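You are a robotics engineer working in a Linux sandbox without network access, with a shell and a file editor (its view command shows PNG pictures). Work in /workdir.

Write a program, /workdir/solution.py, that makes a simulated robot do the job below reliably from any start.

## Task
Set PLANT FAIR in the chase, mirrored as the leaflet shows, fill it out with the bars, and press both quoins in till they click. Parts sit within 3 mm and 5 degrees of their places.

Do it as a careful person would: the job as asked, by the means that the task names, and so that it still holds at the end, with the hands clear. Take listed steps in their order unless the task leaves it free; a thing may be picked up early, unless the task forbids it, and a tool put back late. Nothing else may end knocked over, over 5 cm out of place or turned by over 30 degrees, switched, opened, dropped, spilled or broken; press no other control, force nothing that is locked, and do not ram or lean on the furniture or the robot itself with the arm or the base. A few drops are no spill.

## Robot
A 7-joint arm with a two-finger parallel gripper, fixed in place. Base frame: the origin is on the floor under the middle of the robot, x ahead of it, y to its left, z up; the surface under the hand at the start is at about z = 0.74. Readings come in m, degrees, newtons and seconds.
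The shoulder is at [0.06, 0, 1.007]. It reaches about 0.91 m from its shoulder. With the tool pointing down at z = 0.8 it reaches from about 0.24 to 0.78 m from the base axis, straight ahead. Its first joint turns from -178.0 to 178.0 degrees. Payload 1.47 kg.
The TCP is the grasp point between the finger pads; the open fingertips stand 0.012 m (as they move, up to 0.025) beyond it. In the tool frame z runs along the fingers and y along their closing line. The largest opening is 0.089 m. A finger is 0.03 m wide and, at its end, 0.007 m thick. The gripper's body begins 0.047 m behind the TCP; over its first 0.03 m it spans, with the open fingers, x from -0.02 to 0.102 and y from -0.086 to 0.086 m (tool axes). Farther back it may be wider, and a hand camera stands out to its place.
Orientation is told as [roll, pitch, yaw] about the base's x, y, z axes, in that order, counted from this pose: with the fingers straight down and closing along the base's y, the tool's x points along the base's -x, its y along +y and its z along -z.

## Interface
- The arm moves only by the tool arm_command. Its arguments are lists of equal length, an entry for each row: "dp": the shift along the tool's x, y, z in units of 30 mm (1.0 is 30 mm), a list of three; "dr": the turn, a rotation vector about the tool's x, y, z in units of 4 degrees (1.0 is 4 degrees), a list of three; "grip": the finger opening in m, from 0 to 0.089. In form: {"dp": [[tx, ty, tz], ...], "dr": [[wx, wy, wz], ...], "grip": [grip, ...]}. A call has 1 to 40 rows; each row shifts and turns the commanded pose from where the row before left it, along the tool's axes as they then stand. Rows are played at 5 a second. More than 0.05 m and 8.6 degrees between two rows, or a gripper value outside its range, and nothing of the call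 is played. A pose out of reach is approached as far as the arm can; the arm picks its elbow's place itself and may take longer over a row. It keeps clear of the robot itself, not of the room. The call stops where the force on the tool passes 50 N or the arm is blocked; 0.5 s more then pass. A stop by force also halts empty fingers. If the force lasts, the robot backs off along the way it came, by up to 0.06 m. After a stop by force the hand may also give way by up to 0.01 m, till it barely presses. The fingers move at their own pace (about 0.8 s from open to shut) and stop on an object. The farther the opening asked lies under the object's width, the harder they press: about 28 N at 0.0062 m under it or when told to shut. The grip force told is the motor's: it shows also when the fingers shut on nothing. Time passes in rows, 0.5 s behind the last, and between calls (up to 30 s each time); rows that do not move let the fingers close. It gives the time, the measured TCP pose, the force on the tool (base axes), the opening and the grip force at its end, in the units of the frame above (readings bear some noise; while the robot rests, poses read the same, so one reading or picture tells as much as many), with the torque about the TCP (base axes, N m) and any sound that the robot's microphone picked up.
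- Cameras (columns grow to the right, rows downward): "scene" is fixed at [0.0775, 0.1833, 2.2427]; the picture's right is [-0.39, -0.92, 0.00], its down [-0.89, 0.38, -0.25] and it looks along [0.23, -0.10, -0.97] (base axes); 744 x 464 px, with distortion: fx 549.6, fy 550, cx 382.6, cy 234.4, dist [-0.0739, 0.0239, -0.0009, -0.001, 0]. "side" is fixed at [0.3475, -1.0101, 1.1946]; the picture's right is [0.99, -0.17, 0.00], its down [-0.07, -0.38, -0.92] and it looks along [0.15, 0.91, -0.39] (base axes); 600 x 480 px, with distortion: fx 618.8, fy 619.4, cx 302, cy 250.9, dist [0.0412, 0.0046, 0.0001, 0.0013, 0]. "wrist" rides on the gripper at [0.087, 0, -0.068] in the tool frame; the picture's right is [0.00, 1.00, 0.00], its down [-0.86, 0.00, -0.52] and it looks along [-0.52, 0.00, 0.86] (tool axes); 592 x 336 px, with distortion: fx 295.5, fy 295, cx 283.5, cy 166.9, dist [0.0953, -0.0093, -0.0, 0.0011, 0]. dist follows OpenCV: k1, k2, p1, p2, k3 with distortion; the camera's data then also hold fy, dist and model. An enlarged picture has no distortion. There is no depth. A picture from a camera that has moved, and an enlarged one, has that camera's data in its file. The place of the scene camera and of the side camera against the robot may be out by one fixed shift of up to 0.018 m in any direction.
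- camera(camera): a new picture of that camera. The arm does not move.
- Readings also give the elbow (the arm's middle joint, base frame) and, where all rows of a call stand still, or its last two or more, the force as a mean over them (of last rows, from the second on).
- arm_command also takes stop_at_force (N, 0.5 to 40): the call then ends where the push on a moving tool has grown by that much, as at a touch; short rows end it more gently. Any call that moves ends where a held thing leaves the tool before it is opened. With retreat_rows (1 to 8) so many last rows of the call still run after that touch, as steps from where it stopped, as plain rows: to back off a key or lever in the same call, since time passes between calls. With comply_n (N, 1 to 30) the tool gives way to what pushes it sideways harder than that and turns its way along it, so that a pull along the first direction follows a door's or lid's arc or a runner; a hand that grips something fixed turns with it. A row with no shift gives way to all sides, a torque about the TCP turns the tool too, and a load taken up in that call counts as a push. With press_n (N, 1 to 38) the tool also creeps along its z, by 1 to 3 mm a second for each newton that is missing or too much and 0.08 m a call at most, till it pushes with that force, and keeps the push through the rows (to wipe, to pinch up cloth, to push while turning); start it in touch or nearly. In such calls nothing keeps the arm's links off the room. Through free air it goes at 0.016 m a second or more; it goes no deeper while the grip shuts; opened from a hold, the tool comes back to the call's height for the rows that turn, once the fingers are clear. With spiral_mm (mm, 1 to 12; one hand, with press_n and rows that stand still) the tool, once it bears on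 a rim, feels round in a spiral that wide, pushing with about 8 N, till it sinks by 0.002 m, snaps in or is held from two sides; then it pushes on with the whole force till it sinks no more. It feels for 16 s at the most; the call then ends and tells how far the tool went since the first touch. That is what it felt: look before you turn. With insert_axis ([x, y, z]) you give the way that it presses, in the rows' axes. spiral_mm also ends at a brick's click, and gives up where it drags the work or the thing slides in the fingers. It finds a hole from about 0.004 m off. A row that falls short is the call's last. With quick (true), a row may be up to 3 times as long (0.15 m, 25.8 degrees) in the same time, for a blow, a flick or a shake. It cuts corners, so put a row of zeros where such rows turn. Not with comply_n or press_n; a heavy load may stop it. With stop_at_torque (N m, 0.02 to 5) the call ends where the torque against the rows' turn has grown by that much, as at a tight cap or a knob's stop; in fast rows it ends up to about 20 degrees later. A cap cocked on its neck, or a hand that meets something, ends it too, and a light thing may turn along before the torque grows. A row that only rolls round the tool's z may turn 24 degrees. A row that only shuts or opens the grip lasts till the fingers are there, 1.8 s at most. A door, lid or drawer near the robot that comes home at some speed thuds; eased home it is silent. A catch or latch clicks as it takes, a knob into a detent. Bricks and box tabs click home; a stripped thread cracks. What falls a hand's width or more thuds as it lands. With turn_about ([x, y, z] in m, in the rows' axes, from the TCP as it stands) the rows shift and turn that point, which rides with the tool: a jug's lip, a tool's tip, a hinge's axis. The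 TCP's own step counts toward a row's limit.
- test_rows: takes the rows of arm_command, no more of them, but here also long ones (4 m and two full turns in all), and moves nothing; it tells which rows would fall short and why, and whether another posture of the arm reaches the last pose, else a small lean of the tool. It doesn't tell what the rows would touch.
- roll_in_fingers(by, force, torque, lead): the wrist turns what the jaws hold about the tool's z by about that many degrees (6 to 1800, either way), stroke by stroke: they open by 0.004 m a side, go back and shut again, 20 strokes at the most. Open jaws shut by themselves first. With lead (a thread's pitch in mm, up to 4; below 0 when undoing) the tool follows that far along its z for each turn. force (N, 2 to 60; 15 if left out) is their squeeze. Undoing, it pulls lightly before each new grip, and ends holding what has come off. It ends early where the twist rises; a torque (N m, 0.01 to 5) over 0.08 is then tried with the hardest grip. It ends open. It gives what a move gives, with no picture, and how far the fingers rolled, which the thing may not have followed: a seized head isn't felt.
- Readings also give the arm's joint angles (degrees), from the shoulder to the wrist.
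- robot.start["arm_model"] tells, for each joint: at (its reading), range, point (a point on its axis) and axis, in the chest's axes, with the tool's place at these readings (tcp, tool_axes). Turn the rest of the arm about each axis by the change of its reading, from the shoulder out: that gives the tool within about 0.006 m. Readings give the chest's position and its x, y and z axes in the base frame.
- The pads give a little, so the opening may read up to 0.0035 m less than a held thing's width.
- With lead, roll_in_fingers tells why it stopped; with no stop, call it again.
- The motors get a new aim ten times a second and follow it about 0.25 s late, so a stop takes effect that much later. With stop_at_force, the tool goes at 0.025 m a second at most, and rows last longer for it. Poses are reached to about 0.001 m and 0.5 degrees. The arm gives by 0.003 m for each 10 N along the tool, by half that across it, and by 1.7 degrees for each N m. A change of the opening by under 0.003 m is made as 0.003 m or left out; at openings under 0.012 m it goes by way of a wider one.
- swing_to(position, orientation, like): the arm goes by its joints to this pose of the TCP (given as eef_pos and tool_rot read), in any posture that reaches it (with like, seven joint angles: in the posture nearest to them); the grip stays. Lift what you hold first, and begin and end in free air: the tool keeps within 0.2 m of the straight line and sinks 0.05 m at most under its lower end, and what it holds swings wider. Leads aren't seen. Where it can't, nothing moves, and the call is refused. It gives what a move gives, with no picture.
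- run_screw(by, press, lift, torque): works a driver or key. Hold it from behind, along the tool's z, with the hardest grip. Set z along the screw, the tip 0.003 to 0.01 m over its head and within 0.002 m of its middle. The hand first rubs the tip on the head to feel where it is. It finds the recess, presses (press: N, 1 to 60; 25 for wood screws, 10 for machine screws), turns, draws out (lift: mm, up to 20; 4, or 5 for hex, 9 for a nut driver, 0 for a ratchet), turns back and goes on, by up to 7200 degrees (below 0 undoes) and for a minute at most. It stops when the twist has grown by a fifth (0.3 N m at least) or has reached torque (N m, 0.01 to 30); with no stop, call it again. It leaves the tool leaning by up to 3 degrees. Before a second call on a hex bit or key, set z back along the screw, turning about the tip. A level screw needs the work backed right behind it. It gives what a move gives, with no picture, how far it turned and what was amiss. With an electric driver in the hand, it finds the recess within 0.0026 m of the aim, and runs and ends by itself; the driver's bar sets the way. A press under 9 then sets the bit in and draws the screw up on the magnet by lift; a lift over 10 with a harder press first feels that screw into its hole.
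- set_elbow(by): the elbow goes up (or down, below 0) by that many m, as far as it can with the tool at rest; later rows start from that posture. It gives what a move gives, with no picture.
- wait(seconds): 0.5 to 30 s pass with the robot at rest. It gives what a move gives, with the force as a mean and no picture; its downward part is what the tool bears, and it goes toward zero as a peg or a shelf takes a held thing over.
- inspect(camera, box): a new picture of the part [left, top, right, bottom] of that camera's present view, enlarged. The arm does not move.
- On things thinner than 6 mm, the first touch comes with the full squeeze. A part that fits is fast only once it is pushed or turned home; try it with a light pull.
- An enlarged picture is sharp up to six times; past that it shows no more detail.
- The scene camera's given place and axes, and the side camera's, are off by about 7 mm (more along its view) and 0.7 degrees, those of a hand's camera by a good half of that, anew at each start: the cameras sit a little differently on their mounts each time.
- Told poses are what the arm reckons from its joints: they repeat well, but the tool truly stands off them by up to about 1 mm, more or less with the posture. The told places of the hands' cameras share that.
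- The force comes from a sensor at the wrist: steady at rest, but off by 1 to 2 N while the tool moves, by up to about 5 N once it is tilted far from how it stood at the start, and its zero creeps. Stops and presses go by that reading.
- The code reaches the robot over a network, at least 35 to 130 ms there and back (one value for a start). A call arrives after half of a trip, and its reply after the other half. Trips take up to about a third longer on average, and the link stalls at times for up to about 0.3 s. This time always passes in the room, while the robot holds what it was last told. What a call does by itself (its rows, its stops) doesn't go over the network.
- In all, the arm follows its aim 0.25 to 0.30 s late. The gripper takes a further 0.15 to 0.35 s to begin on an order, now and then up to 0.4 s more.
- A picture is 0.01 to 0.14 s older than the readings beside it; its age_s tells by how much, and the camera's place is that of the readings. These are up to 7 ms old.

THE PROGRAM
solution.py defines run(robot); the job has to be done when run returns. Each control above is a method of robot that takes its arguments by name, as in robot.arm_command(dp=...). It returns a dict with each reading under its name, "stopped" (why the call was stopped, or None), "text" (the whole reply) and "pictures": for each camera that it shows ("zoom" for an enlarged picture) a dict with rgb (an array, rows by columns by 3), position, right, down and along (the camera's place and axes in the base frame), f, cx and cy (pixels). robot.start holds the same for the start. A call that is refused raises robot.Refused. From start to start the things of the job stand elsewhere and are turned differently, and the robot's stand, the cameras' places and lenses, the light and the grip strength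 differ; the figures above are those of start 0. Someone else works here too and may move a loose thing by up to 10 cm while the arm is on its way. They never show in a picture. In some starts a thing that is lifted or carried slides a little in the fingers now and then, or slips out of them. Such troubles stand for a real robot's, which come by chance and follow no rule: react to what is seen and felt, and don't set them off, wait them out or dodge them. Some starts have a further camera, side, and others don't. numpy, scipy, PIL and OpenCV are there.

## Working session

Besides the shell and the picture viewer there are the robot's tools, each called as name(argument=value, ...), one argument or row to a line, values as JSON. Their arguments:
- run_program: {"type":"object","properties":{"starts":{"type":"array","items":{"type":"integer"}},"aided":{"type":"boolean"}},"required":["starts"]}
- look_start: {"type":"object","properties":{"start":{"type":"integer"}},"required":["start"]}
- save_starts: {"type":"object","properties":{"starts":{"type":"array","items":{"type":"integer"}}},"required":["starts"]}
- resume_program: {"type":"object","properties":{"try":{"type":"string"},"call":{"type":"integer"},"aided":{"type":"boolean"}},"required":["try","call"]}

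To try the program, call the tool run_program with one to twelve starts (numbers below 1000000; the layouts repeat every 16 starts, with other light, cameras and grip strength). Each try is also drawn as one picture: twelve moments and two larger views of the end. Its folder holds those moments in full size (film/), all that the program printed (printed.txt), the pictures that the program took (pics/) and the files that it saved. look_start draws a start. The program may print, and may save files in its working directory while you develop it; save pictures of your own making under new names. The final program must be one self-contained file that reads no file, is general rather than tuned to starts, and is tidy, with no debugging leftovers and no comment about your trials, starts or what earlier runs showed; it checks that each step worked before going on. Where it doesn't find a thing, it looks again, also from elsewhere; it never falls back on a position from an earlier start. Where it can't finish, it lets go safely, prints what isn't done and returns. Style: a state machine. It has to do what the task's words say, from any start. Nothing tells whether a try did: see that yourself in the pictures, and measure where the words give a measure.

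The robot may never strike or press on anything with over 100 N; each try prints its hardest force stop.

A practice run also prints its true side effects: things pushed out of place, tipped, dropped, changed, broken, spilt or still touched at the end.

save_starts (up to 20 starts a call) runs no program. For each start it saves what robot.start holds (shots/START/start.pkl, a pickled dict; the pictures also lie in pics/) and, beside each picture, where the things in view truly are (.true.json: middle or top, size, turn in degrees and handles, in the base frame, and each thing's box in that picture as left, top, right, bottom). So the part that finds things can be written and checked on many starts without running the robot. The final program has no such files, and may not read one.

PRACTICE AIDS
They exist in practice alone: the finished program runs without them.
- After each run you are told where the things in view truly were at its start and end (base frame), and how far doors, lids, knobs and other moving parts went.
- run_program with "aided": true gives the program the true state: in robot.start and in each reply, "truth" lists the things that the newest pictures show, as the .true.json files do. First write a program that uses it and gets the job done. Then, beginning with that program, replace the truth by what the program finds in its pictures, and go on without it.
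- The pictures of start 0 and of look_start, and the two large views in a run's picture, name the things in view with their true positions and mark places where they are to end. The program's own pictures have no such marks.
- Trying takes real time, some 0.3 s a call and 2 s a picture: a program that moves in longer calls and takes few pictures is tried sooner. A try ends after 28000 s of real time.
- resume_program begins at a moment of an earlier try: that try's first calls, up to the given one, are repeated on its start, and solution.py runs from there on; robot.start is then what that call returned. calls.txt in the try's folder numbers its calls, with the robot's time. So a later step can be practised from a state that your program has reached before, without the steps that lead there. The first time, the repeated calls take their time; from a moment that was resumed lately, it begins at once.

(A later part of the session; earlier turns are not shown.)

run_program(
  starts=[0,1,2,3,4,5,6,7],
)

```text
start 0: the program ran to its end; ended at 37 s after 23 calls; force stops 0; side effects: none; picture: runs/008_start0/film.png
truly, at the start (base frame, m): long metal bar middle [0.545, -0.35, 0.749], turned -1.0 degrees; short metal bar middle [0.587, -0.246, 0.749], turned 172.0 degrees; red reglet middle [0.62, -0.501, 0.749], turned 144.0 degrees; short wooden bar middle [0.414, -0.071, 0.749], turned 154.0 degrees; long wooden bar middle [0.527, -0.405, 0.749], turned -172.0 degrees; wood type t block middle [0.535, 0.392, 0.752], turned -163.0 degrees; wood type n block middle [0.576, 0.177, 0.752], turned 23.0 degrees; wood type a block middle [0.813, 0.383, 0.752], turned 9.0 degrees; wood type l block middle [0.332, 0.356, 0.752], turned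 100.0 degrees; wood type p block middle [0.734, 0.501, 0.752], turned -91.0 degrees; flower ornament middle [0.763, -0.101, 0.752], turned -131.0 degrees; wood type r block middle [0.361, 0.163, 0.752], turned 140.0 degrees; wood type i block middle [0.622, 0.303, 0.752], turned -169.0 degrees; wood type a block middle [0.368, 0.032, 0.752], turned 54.0 degrees; wood type f block middle [0.508, 0.303, 0.752], turned -143.0 degrees; flower ornament middle [0.797, 0.299, 0.752], turned -85.0 degrees
truly, at the end (base frame, m): long metal bar middle [0.545, -0.35, 0.749], turned -1.0 degrees; short metal bar middle [0.587, -0.246, 0.749], turned 172.0 degrees; red reglet middle [0.62, -0.501, 0.749], turned 144.0 degrees; short wooden bar middle [0.414, -0.071, 0.749], turned 154.0 degrees; long wooden bar middle [0.527, -0.405, 0.749], turned -172.0 degrees; wood type t block middle [0.535, 0.392, 0.752], turned -163.0 degrees; wood type n block middle [0.576, 0.177, 0.752], turned 23.0 degrees; wood type a block middle [0.813, 0.383, 0.752], turned 9.0 degrees; wood type l block middle [0.332, 0.356, 0.752], turned 100.0 degrees; wood type p block middle [0.734, 0.501, 0.752], turned -91.0 degrees; flower ornament middle [0.763, -0.101, 0.752], turned -131.0 degrees; wood type r block middle [0.361, 0.163, 0.752], turned 140.0 degrees; wood type i block middle [0.622, 0.303, 0.752], turned -169.0 degrees; wood type a block middle [0.368, 0.032, 0.752], turned 54.0 degrees; wood type f block middle [0.508, 0.303, 0.752], turned -143.0 degrees; flower ornament middle [0.797, 0.299, 0.752], turned -85.0 degrees
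6, 0.02, 0.01] w 0.0889 0.1 q [-19.9, -60.3, -9.5, 143.7, -15.1, 66.1, 13.4] None [('mean force', [-0.24, -0.1, 0.25])]
go [ 0.5613 -0.      1.0209] 25.9 [0.561, -0.0001, 1.0209] [-0.2, 31.0, 179.6] F [-0.1, -0.2, 0.4] M [0.03, 0.01, 0.01] w 0.0889 0.1 q [5.0, -14.9, -4.9, 135.9, -2.6, 28.0, 2.2] None [('mean force', [0.26, -0.12, 0.37])]
go [ 0.6    -0.0681  0.9528] 29.6 [0.5997, -0.0681, 0.953] [-0.1, 0.3, 90.0] F [-0.1, -0.1, 0.0] M [0.01, 0.0, 0.0] w 0.0889 0.0 q [-4.5, 14.7, -2.8, 100.9, 0.5, 64.3, 82.5] None [('mean force', [-0.08, -0.03, 0.11])]
go [ 0.6937 -0.      0.9415] 33.3 [0.6936, -0.0001, 0.9414] [0.2, -7.9, -179.9] F [-0.1, 0.2, -0.2] M [-0.03, 0.0, 0.0] w 0.0889 0.0 q [-5.5, 44.3, 10.4, 56.3, -7.1, 87.8, 3.2] None [('mean force', [-0.04, 0.26, 0.03])]
go [0.6    0.0681 0.9528] 37.1 [0.5994, 0.0671, 0.9527] [0.2, 0.0, -90.2] F [-0.1, 0.4, 0.3] M [-0.06, 0.0, 0.0] w 0.0889 0.1 q [-17.3, 16.1, 27.5, 101.0, -8.2, 64.6, -77.0] None [('mean force', [-0.07, 0.39, 0.19])]



.........................................................................................................................................................................................................................................................................................................................................................................................................................................................................................................................................................................................................................................................................................................................................................................................................................................................................................................................................................................................................................................................................................................................................................................................................................................................................................................................................................................................................................................................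...................................................................................................

start 1: the program ran to its end; ended at 36 s after 23 calls; force stops 0; side effects: none; picture: runs/008_start1/film.png
truly, at the start (base frame, m): long metal bar middle [0.382, -0.039, 0.749], turned 67.0 degrees; short metal bar middle [0.552, -0.53, 0.749], turned 84.0 degrees; red reglet middle [0.501, -0.178, 0.749], turned -12.0 degrees; short wooden bar middle [0.701, -0.213, 0.749], turned -128.0 degrees; long wooden bar middle [0.742, -0.353, 0.749], turned -92.0 degrees; wood type t block middle [0.347, 0.147, 0.752], turned 77.0 degrees; wood type n block middle [0.441, 0.303, 0.752], turned -77.0 degrees; wood type a block middle [0.74, 0.046, 0.752], turned 39.0 degrees; wood type l block middle [0.531, 0.34, 0.752], turned -109.0 degrees; wood type p block middle [0.435, 0.411, 0.752], turned -8.0 degrees; flower ornament middle [0.783, 0.363, 0.752], turned -158.0 degrees; wood type r block middle [0.376, 0.332, 0.752], turned -150.0 degrees; wood type i block middle [0.52, 0.204, 0.752], turned -80.0 degrees; wood type a block middle [0.568, 0.503, 0.752], turned -136.0 degrees; wood type f block middle [0.597, 0.22, 0.752], turned 134.0 degrees; flower ornament middle [0.438, 0.121, 0.752], turned -67.0 degrees
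truly, at the end (base frame, m): long metal bar middle [0.382, -0.039, 0.749], turned 67.0 degrees; short metal bar middle [0.552, -0.53, 0.749], turned 84.0 degrees; red reglet middle [0.501, -0.178, 0.749], turned -12.0 degrees; short wooden bar middle [0.701, -0.213, 0.749], turned -128.0 degrees; long wooden bar middle [0.742, -0.353, 0.749], turned -92.0 degrees; wood type t block middle [0.347, 0.147, 0.752], turned 77.0 degrees; wood type n block middle [0.441, 0.303, 0.752], turned -77.0 degrees; wood type a block middle [0.74, 0.046, 0.752], turned 39.0 degrees; wood type l block middle [0.531, 0.34, 0.752], turned -109.0 degrees; wood type p block middle [0.435, 0.411, 0.752], turned -8.0 degrees; flower ornament middle [0.783, 0.363, 0.752], turned -158.0 degrees; wood type r block middle [0.376, 0.332, 0.752], turned -150.0 degrees; wood type i block middle [0.52, 0.204, 0.752], turned -80.0 degrees; wood type a block middle [0.568, 0.503, 0.752], turned -136.0 degrees; wood type f block middle [0.597, 0.22, 0.752], turned 134.0 degrees; flower ornament middle [0.438, 0.121, 0.752], turned -67.0 degrees
, 0.03, -0.04] w 0.0889 0.0 q [-20.1, -60.5, -9.3, 143.8, -15.2, 66.0, 13.7] None [('mean force', [-0.08, 0.72, -0.16])]
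go [ 0.5613 -0.      1.0209] 25.1 [0.5615, -0.0003, 1.0207] [-0.3, 31.1, 179.7] F [-0.1, 0.4, 0.2] M [-0.05, 0.0, -0.04] w 0.0889 0.0 q [5.2, -14.9, -5.1, 136.0, -2.5, 27.8, 2.0] None [('mean force', [0.26, 0.29, 0.16])]
go [ 0.6    -0.0681  0.9528] 28.7 [0.5998, -0.0683, 0.953] [0.1, 0.1, 90.2] F [0.1, 0.7, -0.1] M [-0.11, 0.01, 0.0] w 0.0889 0.0 q [-4.6, 14.9, -2.9, 100.5, 0.7, 64.7, 82.0] None [('mean force', [0.08, 0.58, -0.09])]
go [ 0.6937 -0.      0.9415] 32.4 [0.6934, -0.0007, 0.9418] [0.0, -8.0, 179.9] F [-0.1, 0.3, 0.1] M [-0.05, -0.03, 0.01] w 0.0889 0.0 q [-5.6, 44.5, 10.4, 55.9, -6.9, 88.1, 3.1] None [('mean force', [0.05, 0.25, 0.2])]
go [0.6    0.0681 0.9528] 36.0 [0.5991, 0.0678, 0.9532] [0.0, -0.1, -90.0] F [0.1, 0.3, 0.0] M [-0.04, 0.01, -0.01] w 0.0889 0.0 q [-17.1, 16.3, 27.4, 100.6, -8.3, 65.1, -77.1] None [('mean force', [0.1, 0.31, 0.06])]



............................................................................................................................................................................................................................................................................................................................................................................................................................................................................................................................................................................................................................................................................................................................................................................................................................................................................................................................................................................................................................................................................................................................................................................................................................................................................................................................................................................................................................................................................................................................................................

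start 2: the program ran to its end; ended at 37 s after 23 calls; force stops 0; side effects: none; picture: runs/008_start2/film.png
truly, at the start (base frame, m): long metal bar middle [0.6, -0.58, 0.749], turned -25.0 degrees; short metal bar middle [0.771, -0.447, 0.749], turned 159.0 degrees; red reglet middle [0.622, -0.423, 0.749], turned -4.0 degrees; short wooden bar middle [0.442, -0.256, 0.749], turned 1.0 degrees; long wooden bar middle [0.42, -0.36, 0.749], turned -165.0 degrees; wood type t block middle [0.526, 0.257, 0.752], turned -22.0 degrees; wood type n block middle [0.506, 0.132, 0.752], turned 135.0 degrees; wood type a block middle [0.623, 0.469, 0.752], turned 1.0 degrees; wood type l block middle [0.449, -0.173, 0.752], turned -94.0 degrees; wood type p block middle [0.369, 0.121, 0.752], turned 9.0 degrees; flower ornament middle [0.342, 0.23, 0.752], turned 160.0 degrees; wood type r block middle [0.685, 0.206, 0.752], turned 147.0 degrees; wood type i block middle [0.711, 0.291, 0.752], turned -68.0 degrees; wood type a block middle [0.46, -0.065, 0.752], turned 116.0 degrees; wood type f block middle [0.59, 0.347, 0.752], turned -87.0 degrees; flower ornament middle [0.615, 0.166, 0.752], turned -11.0 degrees
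truly, at the end (base frame, m): long metal bar middle [0.6, -0.58, 0.749], turned -25.0 degrees; short metal bar middle [0.771, -0.447, 0.749], turned 159.0 degrees; red reglet middle [0.622, -0.423, 0.749], turned -4.0 degrees; short wooden bar middle [0.442, -0.256, 0.749], turned 1.0 degrees; long wooden bar middle [0.42, -0.36, 0.749], turned -165.0 degrees; wood type t block middle [0.526, 0.257, 0.752], turned -22.0 degrees; wood type n block middle [0.506, 0.132, 0.752], turned 135.0 degrees; wood type a block middle [0.623, 0.469, 0.752], turned 1.0 degrees; wood type l block middle [0.449, -0.173, 0.752], turned -94.0 degrees; wood type p block middle [0.369, 0.121, 0.752], turned 9.0 degrees; flower ornament middle [0.342, 0.23, 0.752], turned 160.0 degrees; wood type r block middle [0.685, 0.206, 0.752], turned 147.0 degrees; wood type i block middle [0.711, 0.291, 0.752], turned -68.0 degrees; wood type a block middle [0.46, -0.065, 0.752], turned 116.0 degrees; wood type f block middle [0.59, 0.347, 0.752], turned -87.0 degrees; flower ornament middle [0.615, 0.166, 0.752], turned -11.0 degrees
14, 0.07, -0.09] w 0.0889 0.0 q [-20.1, -60.2, -9.2, 143.7, -15.1, 66.1, 13.4] None [('mean force', [0.18, 1.52, -0.05])]
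go [ 0.5613 -0.      1.0209] 25.8 [0.561, 0.0003, 1.0207] [0.1, 30.8, 180.0] F [0.5, 0.7, 0.3] M [-0.08, 0.1, -0.06] w 0.0889 0.1 q [4.9, -14.9, -4.7, 135.8, -2.7, 28.3, 2.0] None [('mean force', [0.78, 0.98, 0.37])]
go [ 0.6    -0.0681  0.9528] 29.5 [0.5993, -0.0686, 0.9525] [-0.1, 0.3, 90.1] F [0.3, 0.1, 0.1] M [-0.01, 0.06, 0.0] w 0.0889 0.1 q [-4.6, 14.6, -2.8, 101.0, 0.5, 64.3, 82.3] None [('mean force', [0.34, 0.19, 0.0])]
go [ 0.6937 -0.      0.9415] 33.2 [0.6935, -0.0009, 0.9417] [0.0, -7.9, 179.8] F [0.2, -0.2, -0.1] M [0.02, 0.04, -0.01] w 0.0889 0.0 q [-5.7, 44.4, 10.5, 56.2, -6.9, 87.9, 3.3] None [('mean force', [0.28, -0.21, 0.02])]
go [0.6    0.0681 0.9528] 36.9 [0.5994, 0.0675, 0.9524] [0.0, 0.0, -90.1] F [0.2, 0.1, -0.1] M [-0.01, 0.04, -0.01] w 0.0889 0.0 q [-17.2, 16.3, 27.5, 100.7, -8.3, 64.9, -77.0] None [('mean force', [0.06, 0.11, -0.15])]



............................................................................................................................................................................................................................................................................................................................................................................................................................................................................................................................................................................................................................................................................................................................................................................................................................................................................................................................................................................................................................................................................................................................................................................................................................................................................................................................................................................................................................................................................................................................................................

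start 3: the program ran to its end; ended at 38 s after 23 calls; force stops 0; side effects: none; picture: runs/008_start3/film.png
truly, at the start (base frame, m): long metal bar middle [0.436, -0.226, 0.749], turned -14.0 degrees; short metal bar middle [0.581, -0.143, 0.749], turned 0.0 degrees; red reglet middle [0.578, -0.402, 0.749], turned -33.0 degrees; short wooden bar middle [0.517, -0.089, 0.749], turned 17.0 degrees; long wooden bar middle [0.617, -0.19, 0.749], turned 2.0 degrees; wood type t block middle [0.717, 0.512, 0.752], turned -6.0 degrees; wood type n block middle [0.6, 0.513, 0.752], turned 73.0 degrees; wood type a block middle [0.498, 0.48, 0.752], turned 158.0 degrees; wood type l block middle [0.431, 0.155, 0.752], turned 83.0 degrees; wood type p block middle [0.782, 0.251, 0.752], turned 47.0 degrees; flower ornament middle [0.755, 0.318, 0.752], turned 40.0 degrees; wood type r block middle [0.39, 0.543, 0.752], turned -8.0 degrees; wood type i block middle [0.6, 0.398, 0.752], turned 36.0 degrees; wood type a block middle [0.426, 0.224, 0.752], turned -75.0 degrees; wood type f block middle [0.774, 0.086, 0.752], turned -8.0 degrees; flower ornament middle [0.58, 0.317, 0.752], turned 35.0 degrees
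truly, at the end (base frame, m): long metal bar middle [0.436, -0.226, 0.749], turned -14.0 degrees; short metal bar middle [0.581, -0.143, 0.749], turned 0.0 degrees; red reglet middle [0.578, -0.402, 0.749], turned -33.0 degrees; short wooden bar middle [0.517, -0.089, 0.749], turned 17.0 degrees; long wooden bar middle [0.617, -0.19, 0.749], turned 2.0 degrees; wood type t block middle [0.717, 0.512, 0.752], turned -6.0 degrees; wood type n block middle [0.6, 0.513, 0.752], turned 73.0 degrees; wood type a block middle [0.498, 0.48, 0.752], turned 158.0 degrees; wood type l block middle [0.431, 0.155, 0.752], turned 83.0 degrees; wood type p block middle [0.782, 0.251, 0.752], turned 47.0 degrees; flower ornament middle [0.755, 0.318, 0.752], turned 40.0 degrees; wood type r block middle [0.39, 0.543, 0.752], turned -8.0 degrees; wood type i block middle [0.6, 0.398, 0.752], turned 36.0 degrees; wood type a block middle [0.426, 0.224, 0.752], turned -75.0 degrees; wood type f block middle [0.774, 0.086, 0.752], turned -8.0 degrees; flower ornament middle [0.58, 0.317, 0.752], turned 35.0 degrees
-0.03, 0.01] w 0.0887 0.1 q [-20.0, -60.4, -9.6, 143.7, -15.0, 66.0, 13.4] None [('mean force', [-0.53, 0.43, -0.07])]
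go [ 0.5613 -0.      1.0209] 26.6 [0.5612, -0.0004, 1.0207] [-0.1, 30.9, 179.8] F [-0.4, -0.1, -0.3] M [0.0, -0.06, 0.01] w 0.0887 0.0 q [5.1, -14.9, -5.1, 135.9, -2.6, 28.0, 1.9] None [('mean force', [0.24, 0.18, -0.06])]
go [ 0.6    -0.0681  0.9528] 30.4 [0.5993, -0.0686, 0.9529] [-0.1, 0.1, 90.2] F [-0.3, 0.1, 0.1] M [-0.01, -0.03, 0.0] w 0.0887 0.2 q [-4.7, 14.7, -2.8, 100.8, 0.7, 64.4, 82.1] None [('mean force', [-0.01, 0.2, 0.01])]
go [ 0.6937 -0.      0.9415] 34.1 [0.6934, -0.0009, 0.9414] [-0.1, -7.7, 179.8] F [-0.1, -0.1, 0.0] M [0.02, -0.01, 0.0] w 0.0887 0.0 q [-5.7, 44.0, 10.4, 56.9, -6.8, 87.3, 3.3] None [('mean force', [-0.05, 0.04, 0.0])]
go [0.6    0.0681 0.9528] 37.9 [0.5993, 0.0676, 0.9532] [0.0, 0.0, -90.0] F [0.0, 0.0, 0.2] M [0.01, 0.0, 0.0] w 0.0887 0.1 q [-17.2, 16.3, 27.4, 100.7, -8.2, 65.0, -77.2] None [('mean force', [-0.22, 0.03, 0.02])]



............................................................................................................................................................................................................................................................................................................................................................................................................................................................................................................................................................................................................................................................................................................................................................................................................................................................................................................................................................................................................................................................................................................................................................................................................................................................................................................................................................................................................................................................................................................................................................

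start 4: the program ran to its end; ended at 37 s after 23 calls; force stops 0; side effects: none; picture: runs/008_start4/film.png
truly, at the start (base frame, m): long metal bar middle [0.507, -0.452, 0.749], turned -75.0 degrees; short metal bar middle [0.641, -0.253, 0.749], turned -86.0 degrees; red reglet middle [0.61, -0.467, 0.749], turned -59.0 degrees; short wooden bar middle [0.529, -0.24, 0.749], turned -112.0 degrees; long wooden bar middle [0.412, -0.222, 0.749], turned 90.0 degrees; wood type t block middle [0.432, 0.039, 0.752], turned 111.0 degrees; wood type n block middle [0.389, 0.325, 0.752], turned -81.0 degrees; wood type a block middle [0.533, 0.394, 0.752], turned -33.0 degrees; wood type l block middle [0.705, 0.292, 0.752], turned 103.0 degrees; wood type p block middle [0.696, 0.502, 0.752], turned -126.0 degrees; flower ornament middle [0.738, 0.354, 0.752], turned -32.0 degrees; wood type r block middle [0.646, 0.37, 0.752], turned 117.0 degrees; wood type i block middle [0.559, 0.213, 0.752], turned -146.0 degrees; wood type a block middle [0.413, -0.101, 0.752], turned -156.0 degrees; wood type f block middle [0.79, 0.283, 0.752], turned -95.0 degrees; flower ornament middle [0.621, 0.2, 0.752], turned -81.0 degrees
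truly, at the end (base frame, m): long metal bar middle [0.507, -0.452, 0.749], turned -75.0 degrees; short metal bar middle [0.641, -0.253, 0.749], turned -86.0 degrees; red reglet middle [0.61, -0.467, 0.749], turned -59.0 degrees; short wooden bar middle [0.529, -0.24, 0.749], turned -112.0 degrees; long wooden bar middle [0.412, -0.222, 0.749], turned 90.0 degrees; wood type t block middle [0.432, 0.039, 0.752], turned 111.0 degrees; wood type n block middle [0.389, 0.325, 0.752], turned -81.0 degrees; wood type a block middle [0.533, 0.394, 0.752], turned -33.0 degrees; wood type l block middle [0.705, 0.292, 0.752], turned 103.0 degrees; wood type p block middle [0.696, 0.502, 0.752], turned -126.0 degrees; flower ornament middle [0.738, 0.354, 0.752], turned -32.0 degrees; wood type r block middle [0.646, 0.37, 0.752], turned 117.0 degrees; wood type i block middle [0.559, 0.213, 0.752], turned -146.0 degrees; wood type a block middle [0.413, -0.101, 0.752], turned -156.0 degrees; wood type f block middle [0.79, 0.283, 0.752], turned -95.0 degrees; flower ornament middle [0.621, 0.2, 0.752], turned -81.0 degrees
01, 0.0] w 0.0888 0.0 q [-18.3, -60.6, -10.2, 143.6, -16.5, 66.4, 15.1] None [('mean force', [0.04, 0.59, -0.24])]
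go [ 0.5613 -0.      1.0209] 25.5 [0.5611, -0.0003, 1.0212] [-0.1, 30.9, 179.8] F [0.2, 0.2, -0.2] M [-0.05, 0.01, -0.01] w 0.0888 0.1 q [7.3, -15.0, -7.2, 135.8, -3.8, 28.1, 2.9] None [('mean force', [0.66, 0.62, -0.16])]
go [ 0.6    -0.0681  0.9528] 29.1 [0.5994, -0.0684, 0.9528] [0.1, -0.1, 90.0] F [0.0, 0.2, 0.2] M [-0.02, 0.0, -0.01] w 0.0888 0.1 q [-2.6, 14.9, -5.2, 100.6, 1.6, 64.7, 81.7] None [('mean force', [-0.02, 0.08, 0.07])]
go [ 0.6937 -0.      0.9415] 32.7 [0.6929, -0.0007, 0.9416] [-0.1, -7.7, -180.0] F [0.0, 0.1, 0.1] M [-0.01, 0.0, -0.01] w 0.0888 0.1 q [-4.7, 43.8, 8.5, 57.0, -5.6, 87.3, 2.5] None [('mean force', [-0.04, 0.05, 0.21])]
go [0.6    0.0681 0.9528] 36.4 [0.5996, 0.0677, 0.9528] [0.1, -0.2, -89.9] F [0.0, -0.1, 0.0] M [0.02, 0.0, -0.01] w 0.0888 0.1 q [-15.1, 16.1, 25.2, 100.7, -7.7, 64.9, -77.5] None [('mean force', [-0.1, -0.12, 0.03])]



............................................................................................................................................................................................................................................................................................................................................................................................................................................................................................................................................................................................................................................................................................................................................................................................................................................................................................................................................................................................................................................................................................................................................................................................................................................................................................................................................................................................................................................................................................................................................................

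start 5: the program ran to its end; ended at 36 s after 23 calls; force stops 0; side effects: none; picture: runs/008_start5/film.png
truly, at the start (base frame, m): long metal bar middle [0.667, -0.382, 0.749], turned -5.0 degrees; short metal bar middle [0.53, -0.27, 0.749], turned 71.0 degrees; red reglet middle [0.471, -0.169, 0.749], turned -6.0 degrees; short wooden bar middle [0.71, -0.23, 0.749], turned 105.0 degrees; long wooden bar middle [0.653, -0.322, 0.749], turned -173.0 degrees; wood type t block middle [0.557, 0.19, 0.752], turned -61.0 degrees; wood type n block middle [0.857, 0.303, 0.752], turned 156.0 degrees; wood type a block middle [0.524, 0.448, 0.752], turned 174.0 degrees; wood type l block middle [0.838, 0.212, 0.752], turned 86.0 degrees; wood type p block middle [0.481, 0.375, 0.752], turned 130.0 degrees; flower ornament middle [0.629, 0.366, 0.752], turned -17.0 degrees; wood type r block middle [0.661, 0.242, 0.752], turned -83.0 degrees; wood type i block middle [0.401, 0.063, 0.752], turned -155.0 degrees; wood type a block middle [0.459, -0.103, 0.752], turned -171.0 degrees; wood type f block middle [0.478, 0.187, 0.752], turned 173.0 degrees; flower ornament middle [0.826, 0.37, 0.752], turned -39.0 degrees
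truly, at the end (base frame, m): long metal bar middle [0.667, -0.382, 0.749], turned -5.0 degrees; short metal bar middle [0.53, -0.27, 0.749], turned 71.0 degrees; red reglet middle [0.471, -0.169, 0.749], turned -6.0 degrees; short wooden bar middle [0.71, -0.23, 0.749], turned 105.0 degrees; long wooden bar middle [0.653, -0.322, 0.749], turned -173.0 degrees; wood type t block middle [0.557, 0.19, 0.752], turned -61.0 degrees; wood type n block middle [0.857, 0.303, 0.752], turned 156.0 degrees; wood type a block middle [0.524, 0.448, 0.752], turned 174.0 degrees; wood type l block middle [0.838, 0.212, 0.752], turned 86.0 degrees; wood type p block middle [0.481, 0.375, 0.752], turned 130.0 degrees; flower ornament middle [0.629, 0.366, 0.752], turned -17.0 degrees; wood type r block middle [0.661, 0.242, 0.752], turned -83.0 degrees; wood type i block middle [0.401, 0.063, 0.752], turned -155.0 degrees; wood type a block middle [0.459, -0.103, 0.752], turned -171.0 degrees; wood type f block middle [0.478, 0.187, 0.752], turned 173.0 degrees; flower ornament middle [0.826, 0.37, 0.752], turned -39.0 degrees
 -0.04] w 0.0887 0.0 q [-20.2, -60.2, -9.4, 143.5, -14.9, 66.2, 13.5] None [('mean force', [-0.32, 0.88, -1.2])]
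go [ 0.5613 -0.      1.0209] 25.1 [0.5612, 0.0, 1.0209] [-0.2, 30.9, 179.7] F [0.4, 0.9, -0.4] M [-0.12, 0.0, -0.07] w 0.0887 0.1 q [4.8, -14.9, -4.7, 135.8, -2.4, 28.2, 2.0] None [('mean force', [0.96, 1.14, -0.33])]
go [ 0.6    -0.0681  0.9528] 28.7 [0.5995, -0.0685, 0.9526] [-0.3, 0.0, 90.2] F [-0.2, 0.1, 0.0] M [-0.02, -0.03, 0.0] w 0.0887 0.1 q [-4.8, 14.6, -2.7, 101.0, 0.8, 64.1, 82.0] None [('mean force', [-0.04, -0.05, 0.09])]
go [ 0.6937 -0.      0.9415] 32.4 [0.6934, -0.0004, 0.9419] [0.0, -7.9, -180.0] F [-0.3, -0.2, 0.2] M [0.02, -0.03, -0.01] w 0.0887 0.0 q [-5.6, 44.4, 10.6, 56.1, -7.1, 87.9, 3.2] None [('mean force', [-0.28, -0.38, 0.3])]
go [0.6    0.0681 0.9528] 36.0 [0.5997, 0.0674, 0.9528] [-0.1, -0.1, -90.1] F [0.1, 0.0, 0.3] M [-0.01, 0.01, -0.01] w 0.0887 0.0 q [-17.2, 16.5, 27.5, 100.4, -8.4, 65.3, -77.0] None [('mean force', [-0.08, 0.02, 0.08])]



............................................................................................................................................................................................................................................................................................................................................................................................................................................................................................................................................................................................................................................................................................................................................................................................................................................................................................................................................................................................................................................................................................................................................................................................................................................................................................................................................................................................................................................................................................................................................................

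start 6: the program ran to its end; ended at 36 s after 23 calls; force stops 0; side effects: none; picture: runs/008_start6/film.png
truly, at the start (base frame, m): long metal bar middle [0.757, -0.436, 0.749], turned -162.0 degrees; short metal bar middle [0.622, -0.248, 0.749], turned -169.0 degrees; red reglet middle [0.523, -0.533, 0.749], turned 174.0 degrees; short wooden bar middle [0.461, -0.26, 0.749], turned -13.0 degrees; long wooden bar middle [0.488, -0.336, 0.749], turned -23.0 degrees; wood type t block middle [0.78, 0.281, 0.752], turned 7.0 degrees; wood type n block middle [0.753, 0.134, 0.752], turned 157.0 degrees; wood type a block middle [0.564, 0.434, 0.752], turned -23.0 degrees; wood type l block middle [0.514, 0.245, 0.752], turned 92.0 degrees; wood type p block middle [0.697, 0.349, 0.752], turned -61.0 degrees; flower ornament middle [0.416, -0.007, 0.752], turned -94.0 degrees; wood type r block middle [0.464, 0.149, 0.752], turned -80.0 degrees; wood type i block middle [0.508, 0.335, 0.752], turned -151.0 degrees; wood type a block middle [0.544, 0.164, 0.752], turned -45.0 degrees; wood type f block middle [0.39, 0.312, 0.752], turned -57.0 degrees; flower ornament middle [0.76, 0.221, 0.752], turned -117.0 degrees
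truly, at the end (base frame, m): long metal bar middle [0.757, -0.436, 0.749], turned -162.0 degrees; short metal bar middle [0.622, -0.248, 0.749], turned -169.0 degrees; red reglet middle [0.523, -0.533, 0.749], turned 174.0 degrees; short wooden bar middle [0.461, -0.26, 0.749], turned -13.0 degrees; long wooden bar middle [0.488, -0.336, 0.749], turned -23.0 degrees; wood type t block middle [0.78, 0.281, 0.752], turned 7.0 degrees; wood type n block middle [0.753, 0.134, 0.752], turned 157.0 degrees; wood type a block middle [0.564, 0.434, 0.752], turned -23.0 degrees; wood type l block middle [0.514, 0.245, 0.752], turned 92.0 degrees; wood type p block middle [0.697, 0.349, 0.752], turned -61.0 degrees; flower ornament middle [0.416, -0.007, 0.752], turned -94.0 degrees; wood type r block middle [0.464, 0.149, 0.752], turned -80.0 degrees; wood type i block middle [0.508, 0.335, 0.752], turned -151.0 degrees; wood type a block middle [0.544, 0.164, 0.752], turned -45.0 degrees; wood type f block middle [0.39, 0.312, 0.752], turned -57.0 degrees; flower ornament middle [0.76, 0.221, 0.752], turned -117.0 degrees
5, 0.01] w 0.0887 0.0 q [-20.1, -60.6, -9.3, 143.9, -15.0, 66.0, 13.4] None [('mean force', [-0.9, 0.8, -0.23])]
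go [ 0.5613 -0.      1.0209] 24.9 [0.5611, -0.0003, 1.0211] [-0.2, 31.0, 179.8] F [-0.4, 0.1, 0.0] M [-0.02, -0.07, 0.0] w 0.0887 0.1 q [5.0, -15.0, -5.0, 136.0, -2.3, 28.0, 1.7] None [('mean force', [-0.18, 0.42, 0.08])]
go [ 0.6    -0.0681  0.9528] 28.6 [0.6, -0.0684, 0.9529] [0.1, -0.1, 89.9] F [-0.4, 0.1, -0.2] M [-0.02, -0.06, 0.0] w 0.0887 0.1 q [-4.8, 14.9, -2.8, 100.5, 0.9, 64.7, 82.2] None [('mean force', [-0.32, 0.26, -0.02])]
go [ 0.6937 -0.      0.9415] 32.2 [0.6933, -0.0004, 0.9418] [-0.1, -7.9, -179.7] F [0.0, 0.2, -0.1] M [-0.03, 0.01, 0.0] w 0.0887 0.1 q [-5.6, 44.4, 10.5, 56.1, -7.0, 88.0, 2.9] None [('mean force', [-0.11, 0.16, 0.13])]
go [0.6    0.0681 0.9528] 35.8 [0.5995, 0.0674, 0.9528] [0.1, -0.1, -90.0] F [-0.1, 0.0, -0.3] M [0.0, -0.01, 0.01] w 0.0887 0.1 q [-17.1, 16.3, 27.4, 100.7, -8.3, 64.9, -77.1] None [('mean force', [-0.29, 0.22, -0.09])]



............................................................................................................................................................................................................................................................................................................................................................................................................................................................................................................................................................................................................................................................................................................................................................................................................................................................................................................................................................................................................................................................................................................................................................................................................................................................................................................................................................................................................................................................................................................................................................

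start 7: the program ran to its end; ended at 37 s after 23 calls; force stops 0; side effects: none; picture: runs/008_start7/film.png
truly, at the start (base frame, m): long metal bar middle [0.66, -0.401, 0.749], turned 175.0 degrees; short metal bar middle [0.516, -0.201, 0.749], turned -92.0 degrees; red reglet middle [0.625, -0.531, 0.749], turned 170.0 degrees; short wooden bar middle [0.739, -0.155, 0.749], turned -100.0 degrees; long wooden bar middle [0.414, -0.333, 0.749], turned 50.0 degrees; wood type t block middle [0.597, 0.516, 0.752], turned 81.0 degrees; wood type n block middle [0.439, 0.095, 0.752], turned 164.0 degrees; wood type a block middle [0.468, 0.176, 0.752], turned 81.0 degrees; wood type l block middle [0.565, 0.445, 0.752], turned -176.0 degrees; wood type p block middle [0.456, 0.253, 0.752], turned 90.0 degrees; flower ornament middle [0.62, 0.19, 0.752], turned -79.0 degrees; wood type r block middle [0.538, 0.243, 0.752], turned -84.0 degrees; wood type i block middle [0.716, 0.254, 0.752], turned 76.0 degrees; wood type a block middle [0.778, 0.396, 0.752], turned -106.0 degrees; wood type f block middle [0.718, 0.321, 0.752], turned -150.0 degrees; flower ornament middle [0.621, 0.37, 0.752], turned 109.0 degrees
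truly, at the end (base frame, m): long metal bar middle [0.66, -0.401, 0.749], turned 175.0 degrees; short metal bar middle [0.516, -0.201, 0.749], turned -92.0 degrees; red reglet middle [0.625, -0.531, 0.749], turned 170.0 degrees; short wooden bar middle [0.739, -0.155, 0.749], turned -100.0 degrees; long wooden bar middle [0.414, -0.333, 0.749], turned 50.0 degrees; wood type t block middle [0.597, 0.516, 0.752], turned 81.0 degrees; wood type n block middle [0.439, 0.095, 0.752], turned 164.0 degrees; wood type a block middle [0.468, 0.176, 0.752], turned 81.0 degrees; wood type l block middle [0.565, 0.445, 0.752], turned -176.0 degrees; wood type p block middle [0.456, 0.253, 0.752], turned 90.0 degrees; flower ornament middle [0.62, 0.19, 0.752], turned -79.0 degrees; wood type r block middle [0.538, 0.243, 0.752], turned -84.0 degrees; wood type i block middle [0.716, 0.254, 0.752], turned 76.0 degrees; wood type a block middle [0.778, 0.396, 0.752], turned -106.0 degrees; wood type f block middle [0.718, 0.321, 0.752], turned -150.0 degrees; flower ornament middle [0.621, 0.37, 0.752], turned 109.0 degrees
.0] M [-0.02, -0.02, 0.0] w 0.0888 0.1 q [-20.3, -60.2, -9.1, 143.7, -15.0, 66.1, 13.6] None [('mean force', [-0.46, 0.6, 0.1])]
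go [ 0.5613 -0.      1.0209] 25.9 [0.5608, -0.0003, 1.0214] [-0.1, 31.0, 179.9] F [0.0, -0.2, 0.0] M [0.01, -0.01, -0.02] w 0.0888 0.0 q [4.9, -15.0, -4.9, 135.9, -2.5, 28.1, 1.9] None [('mean force', [0.38, 0.14, -0.05])]
go [ 0.6    -0.0681  0.9528] 29.6 [0.6001, -0.0683, 0.953] [0.0, 0.2, 90.1] F [0.1, 0.1, 0.1] M [-0.01, 0.02, 0.0] w 0.0888 0.0 q [-4.7, 14.8, -2.8, 100.6, 0.6, 64.5, 82.3] None [('mean force', [0.0, 0.05, 0.12])]
go [ 0.6937 -0.      0.9415] 33.4 [0.693, -0.0008, 0.9415] [-0.2, -7.8, 180.0] F [0.2, 0.0, 0.0] M [0.0, 0.02, 0.0] w 0.0888 0.1 q [-5.9, 44.0, 10.6, 56.8, -6.9, 87.5, 3.1] None [('mean force', [0.09, 0.12, 0.08])]
go [0.6    0.0681 0.9528] 37.1 [0.5998, 0.0677, 0.9528] [0.0, 0.0, -90.0] F [0.0, -0.1, 0.0] M [0.02, 0.0, 0.0] w 0.0888 0.0 q [-17.2, 16.4, 27.6, 100.7, -8.3, 64.9, -77.1] None [('mean force', [0.03, 0.03, 0.07])]



............................................................................................................................................................................................................................................................................................................................................................................................................................................................................................................................................................................................................................................................................................................................................................................................................................................................................................................................................................................................................................................................................................................................................................................................................................................................................................................................................................................................................................................................................................................................................................
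```

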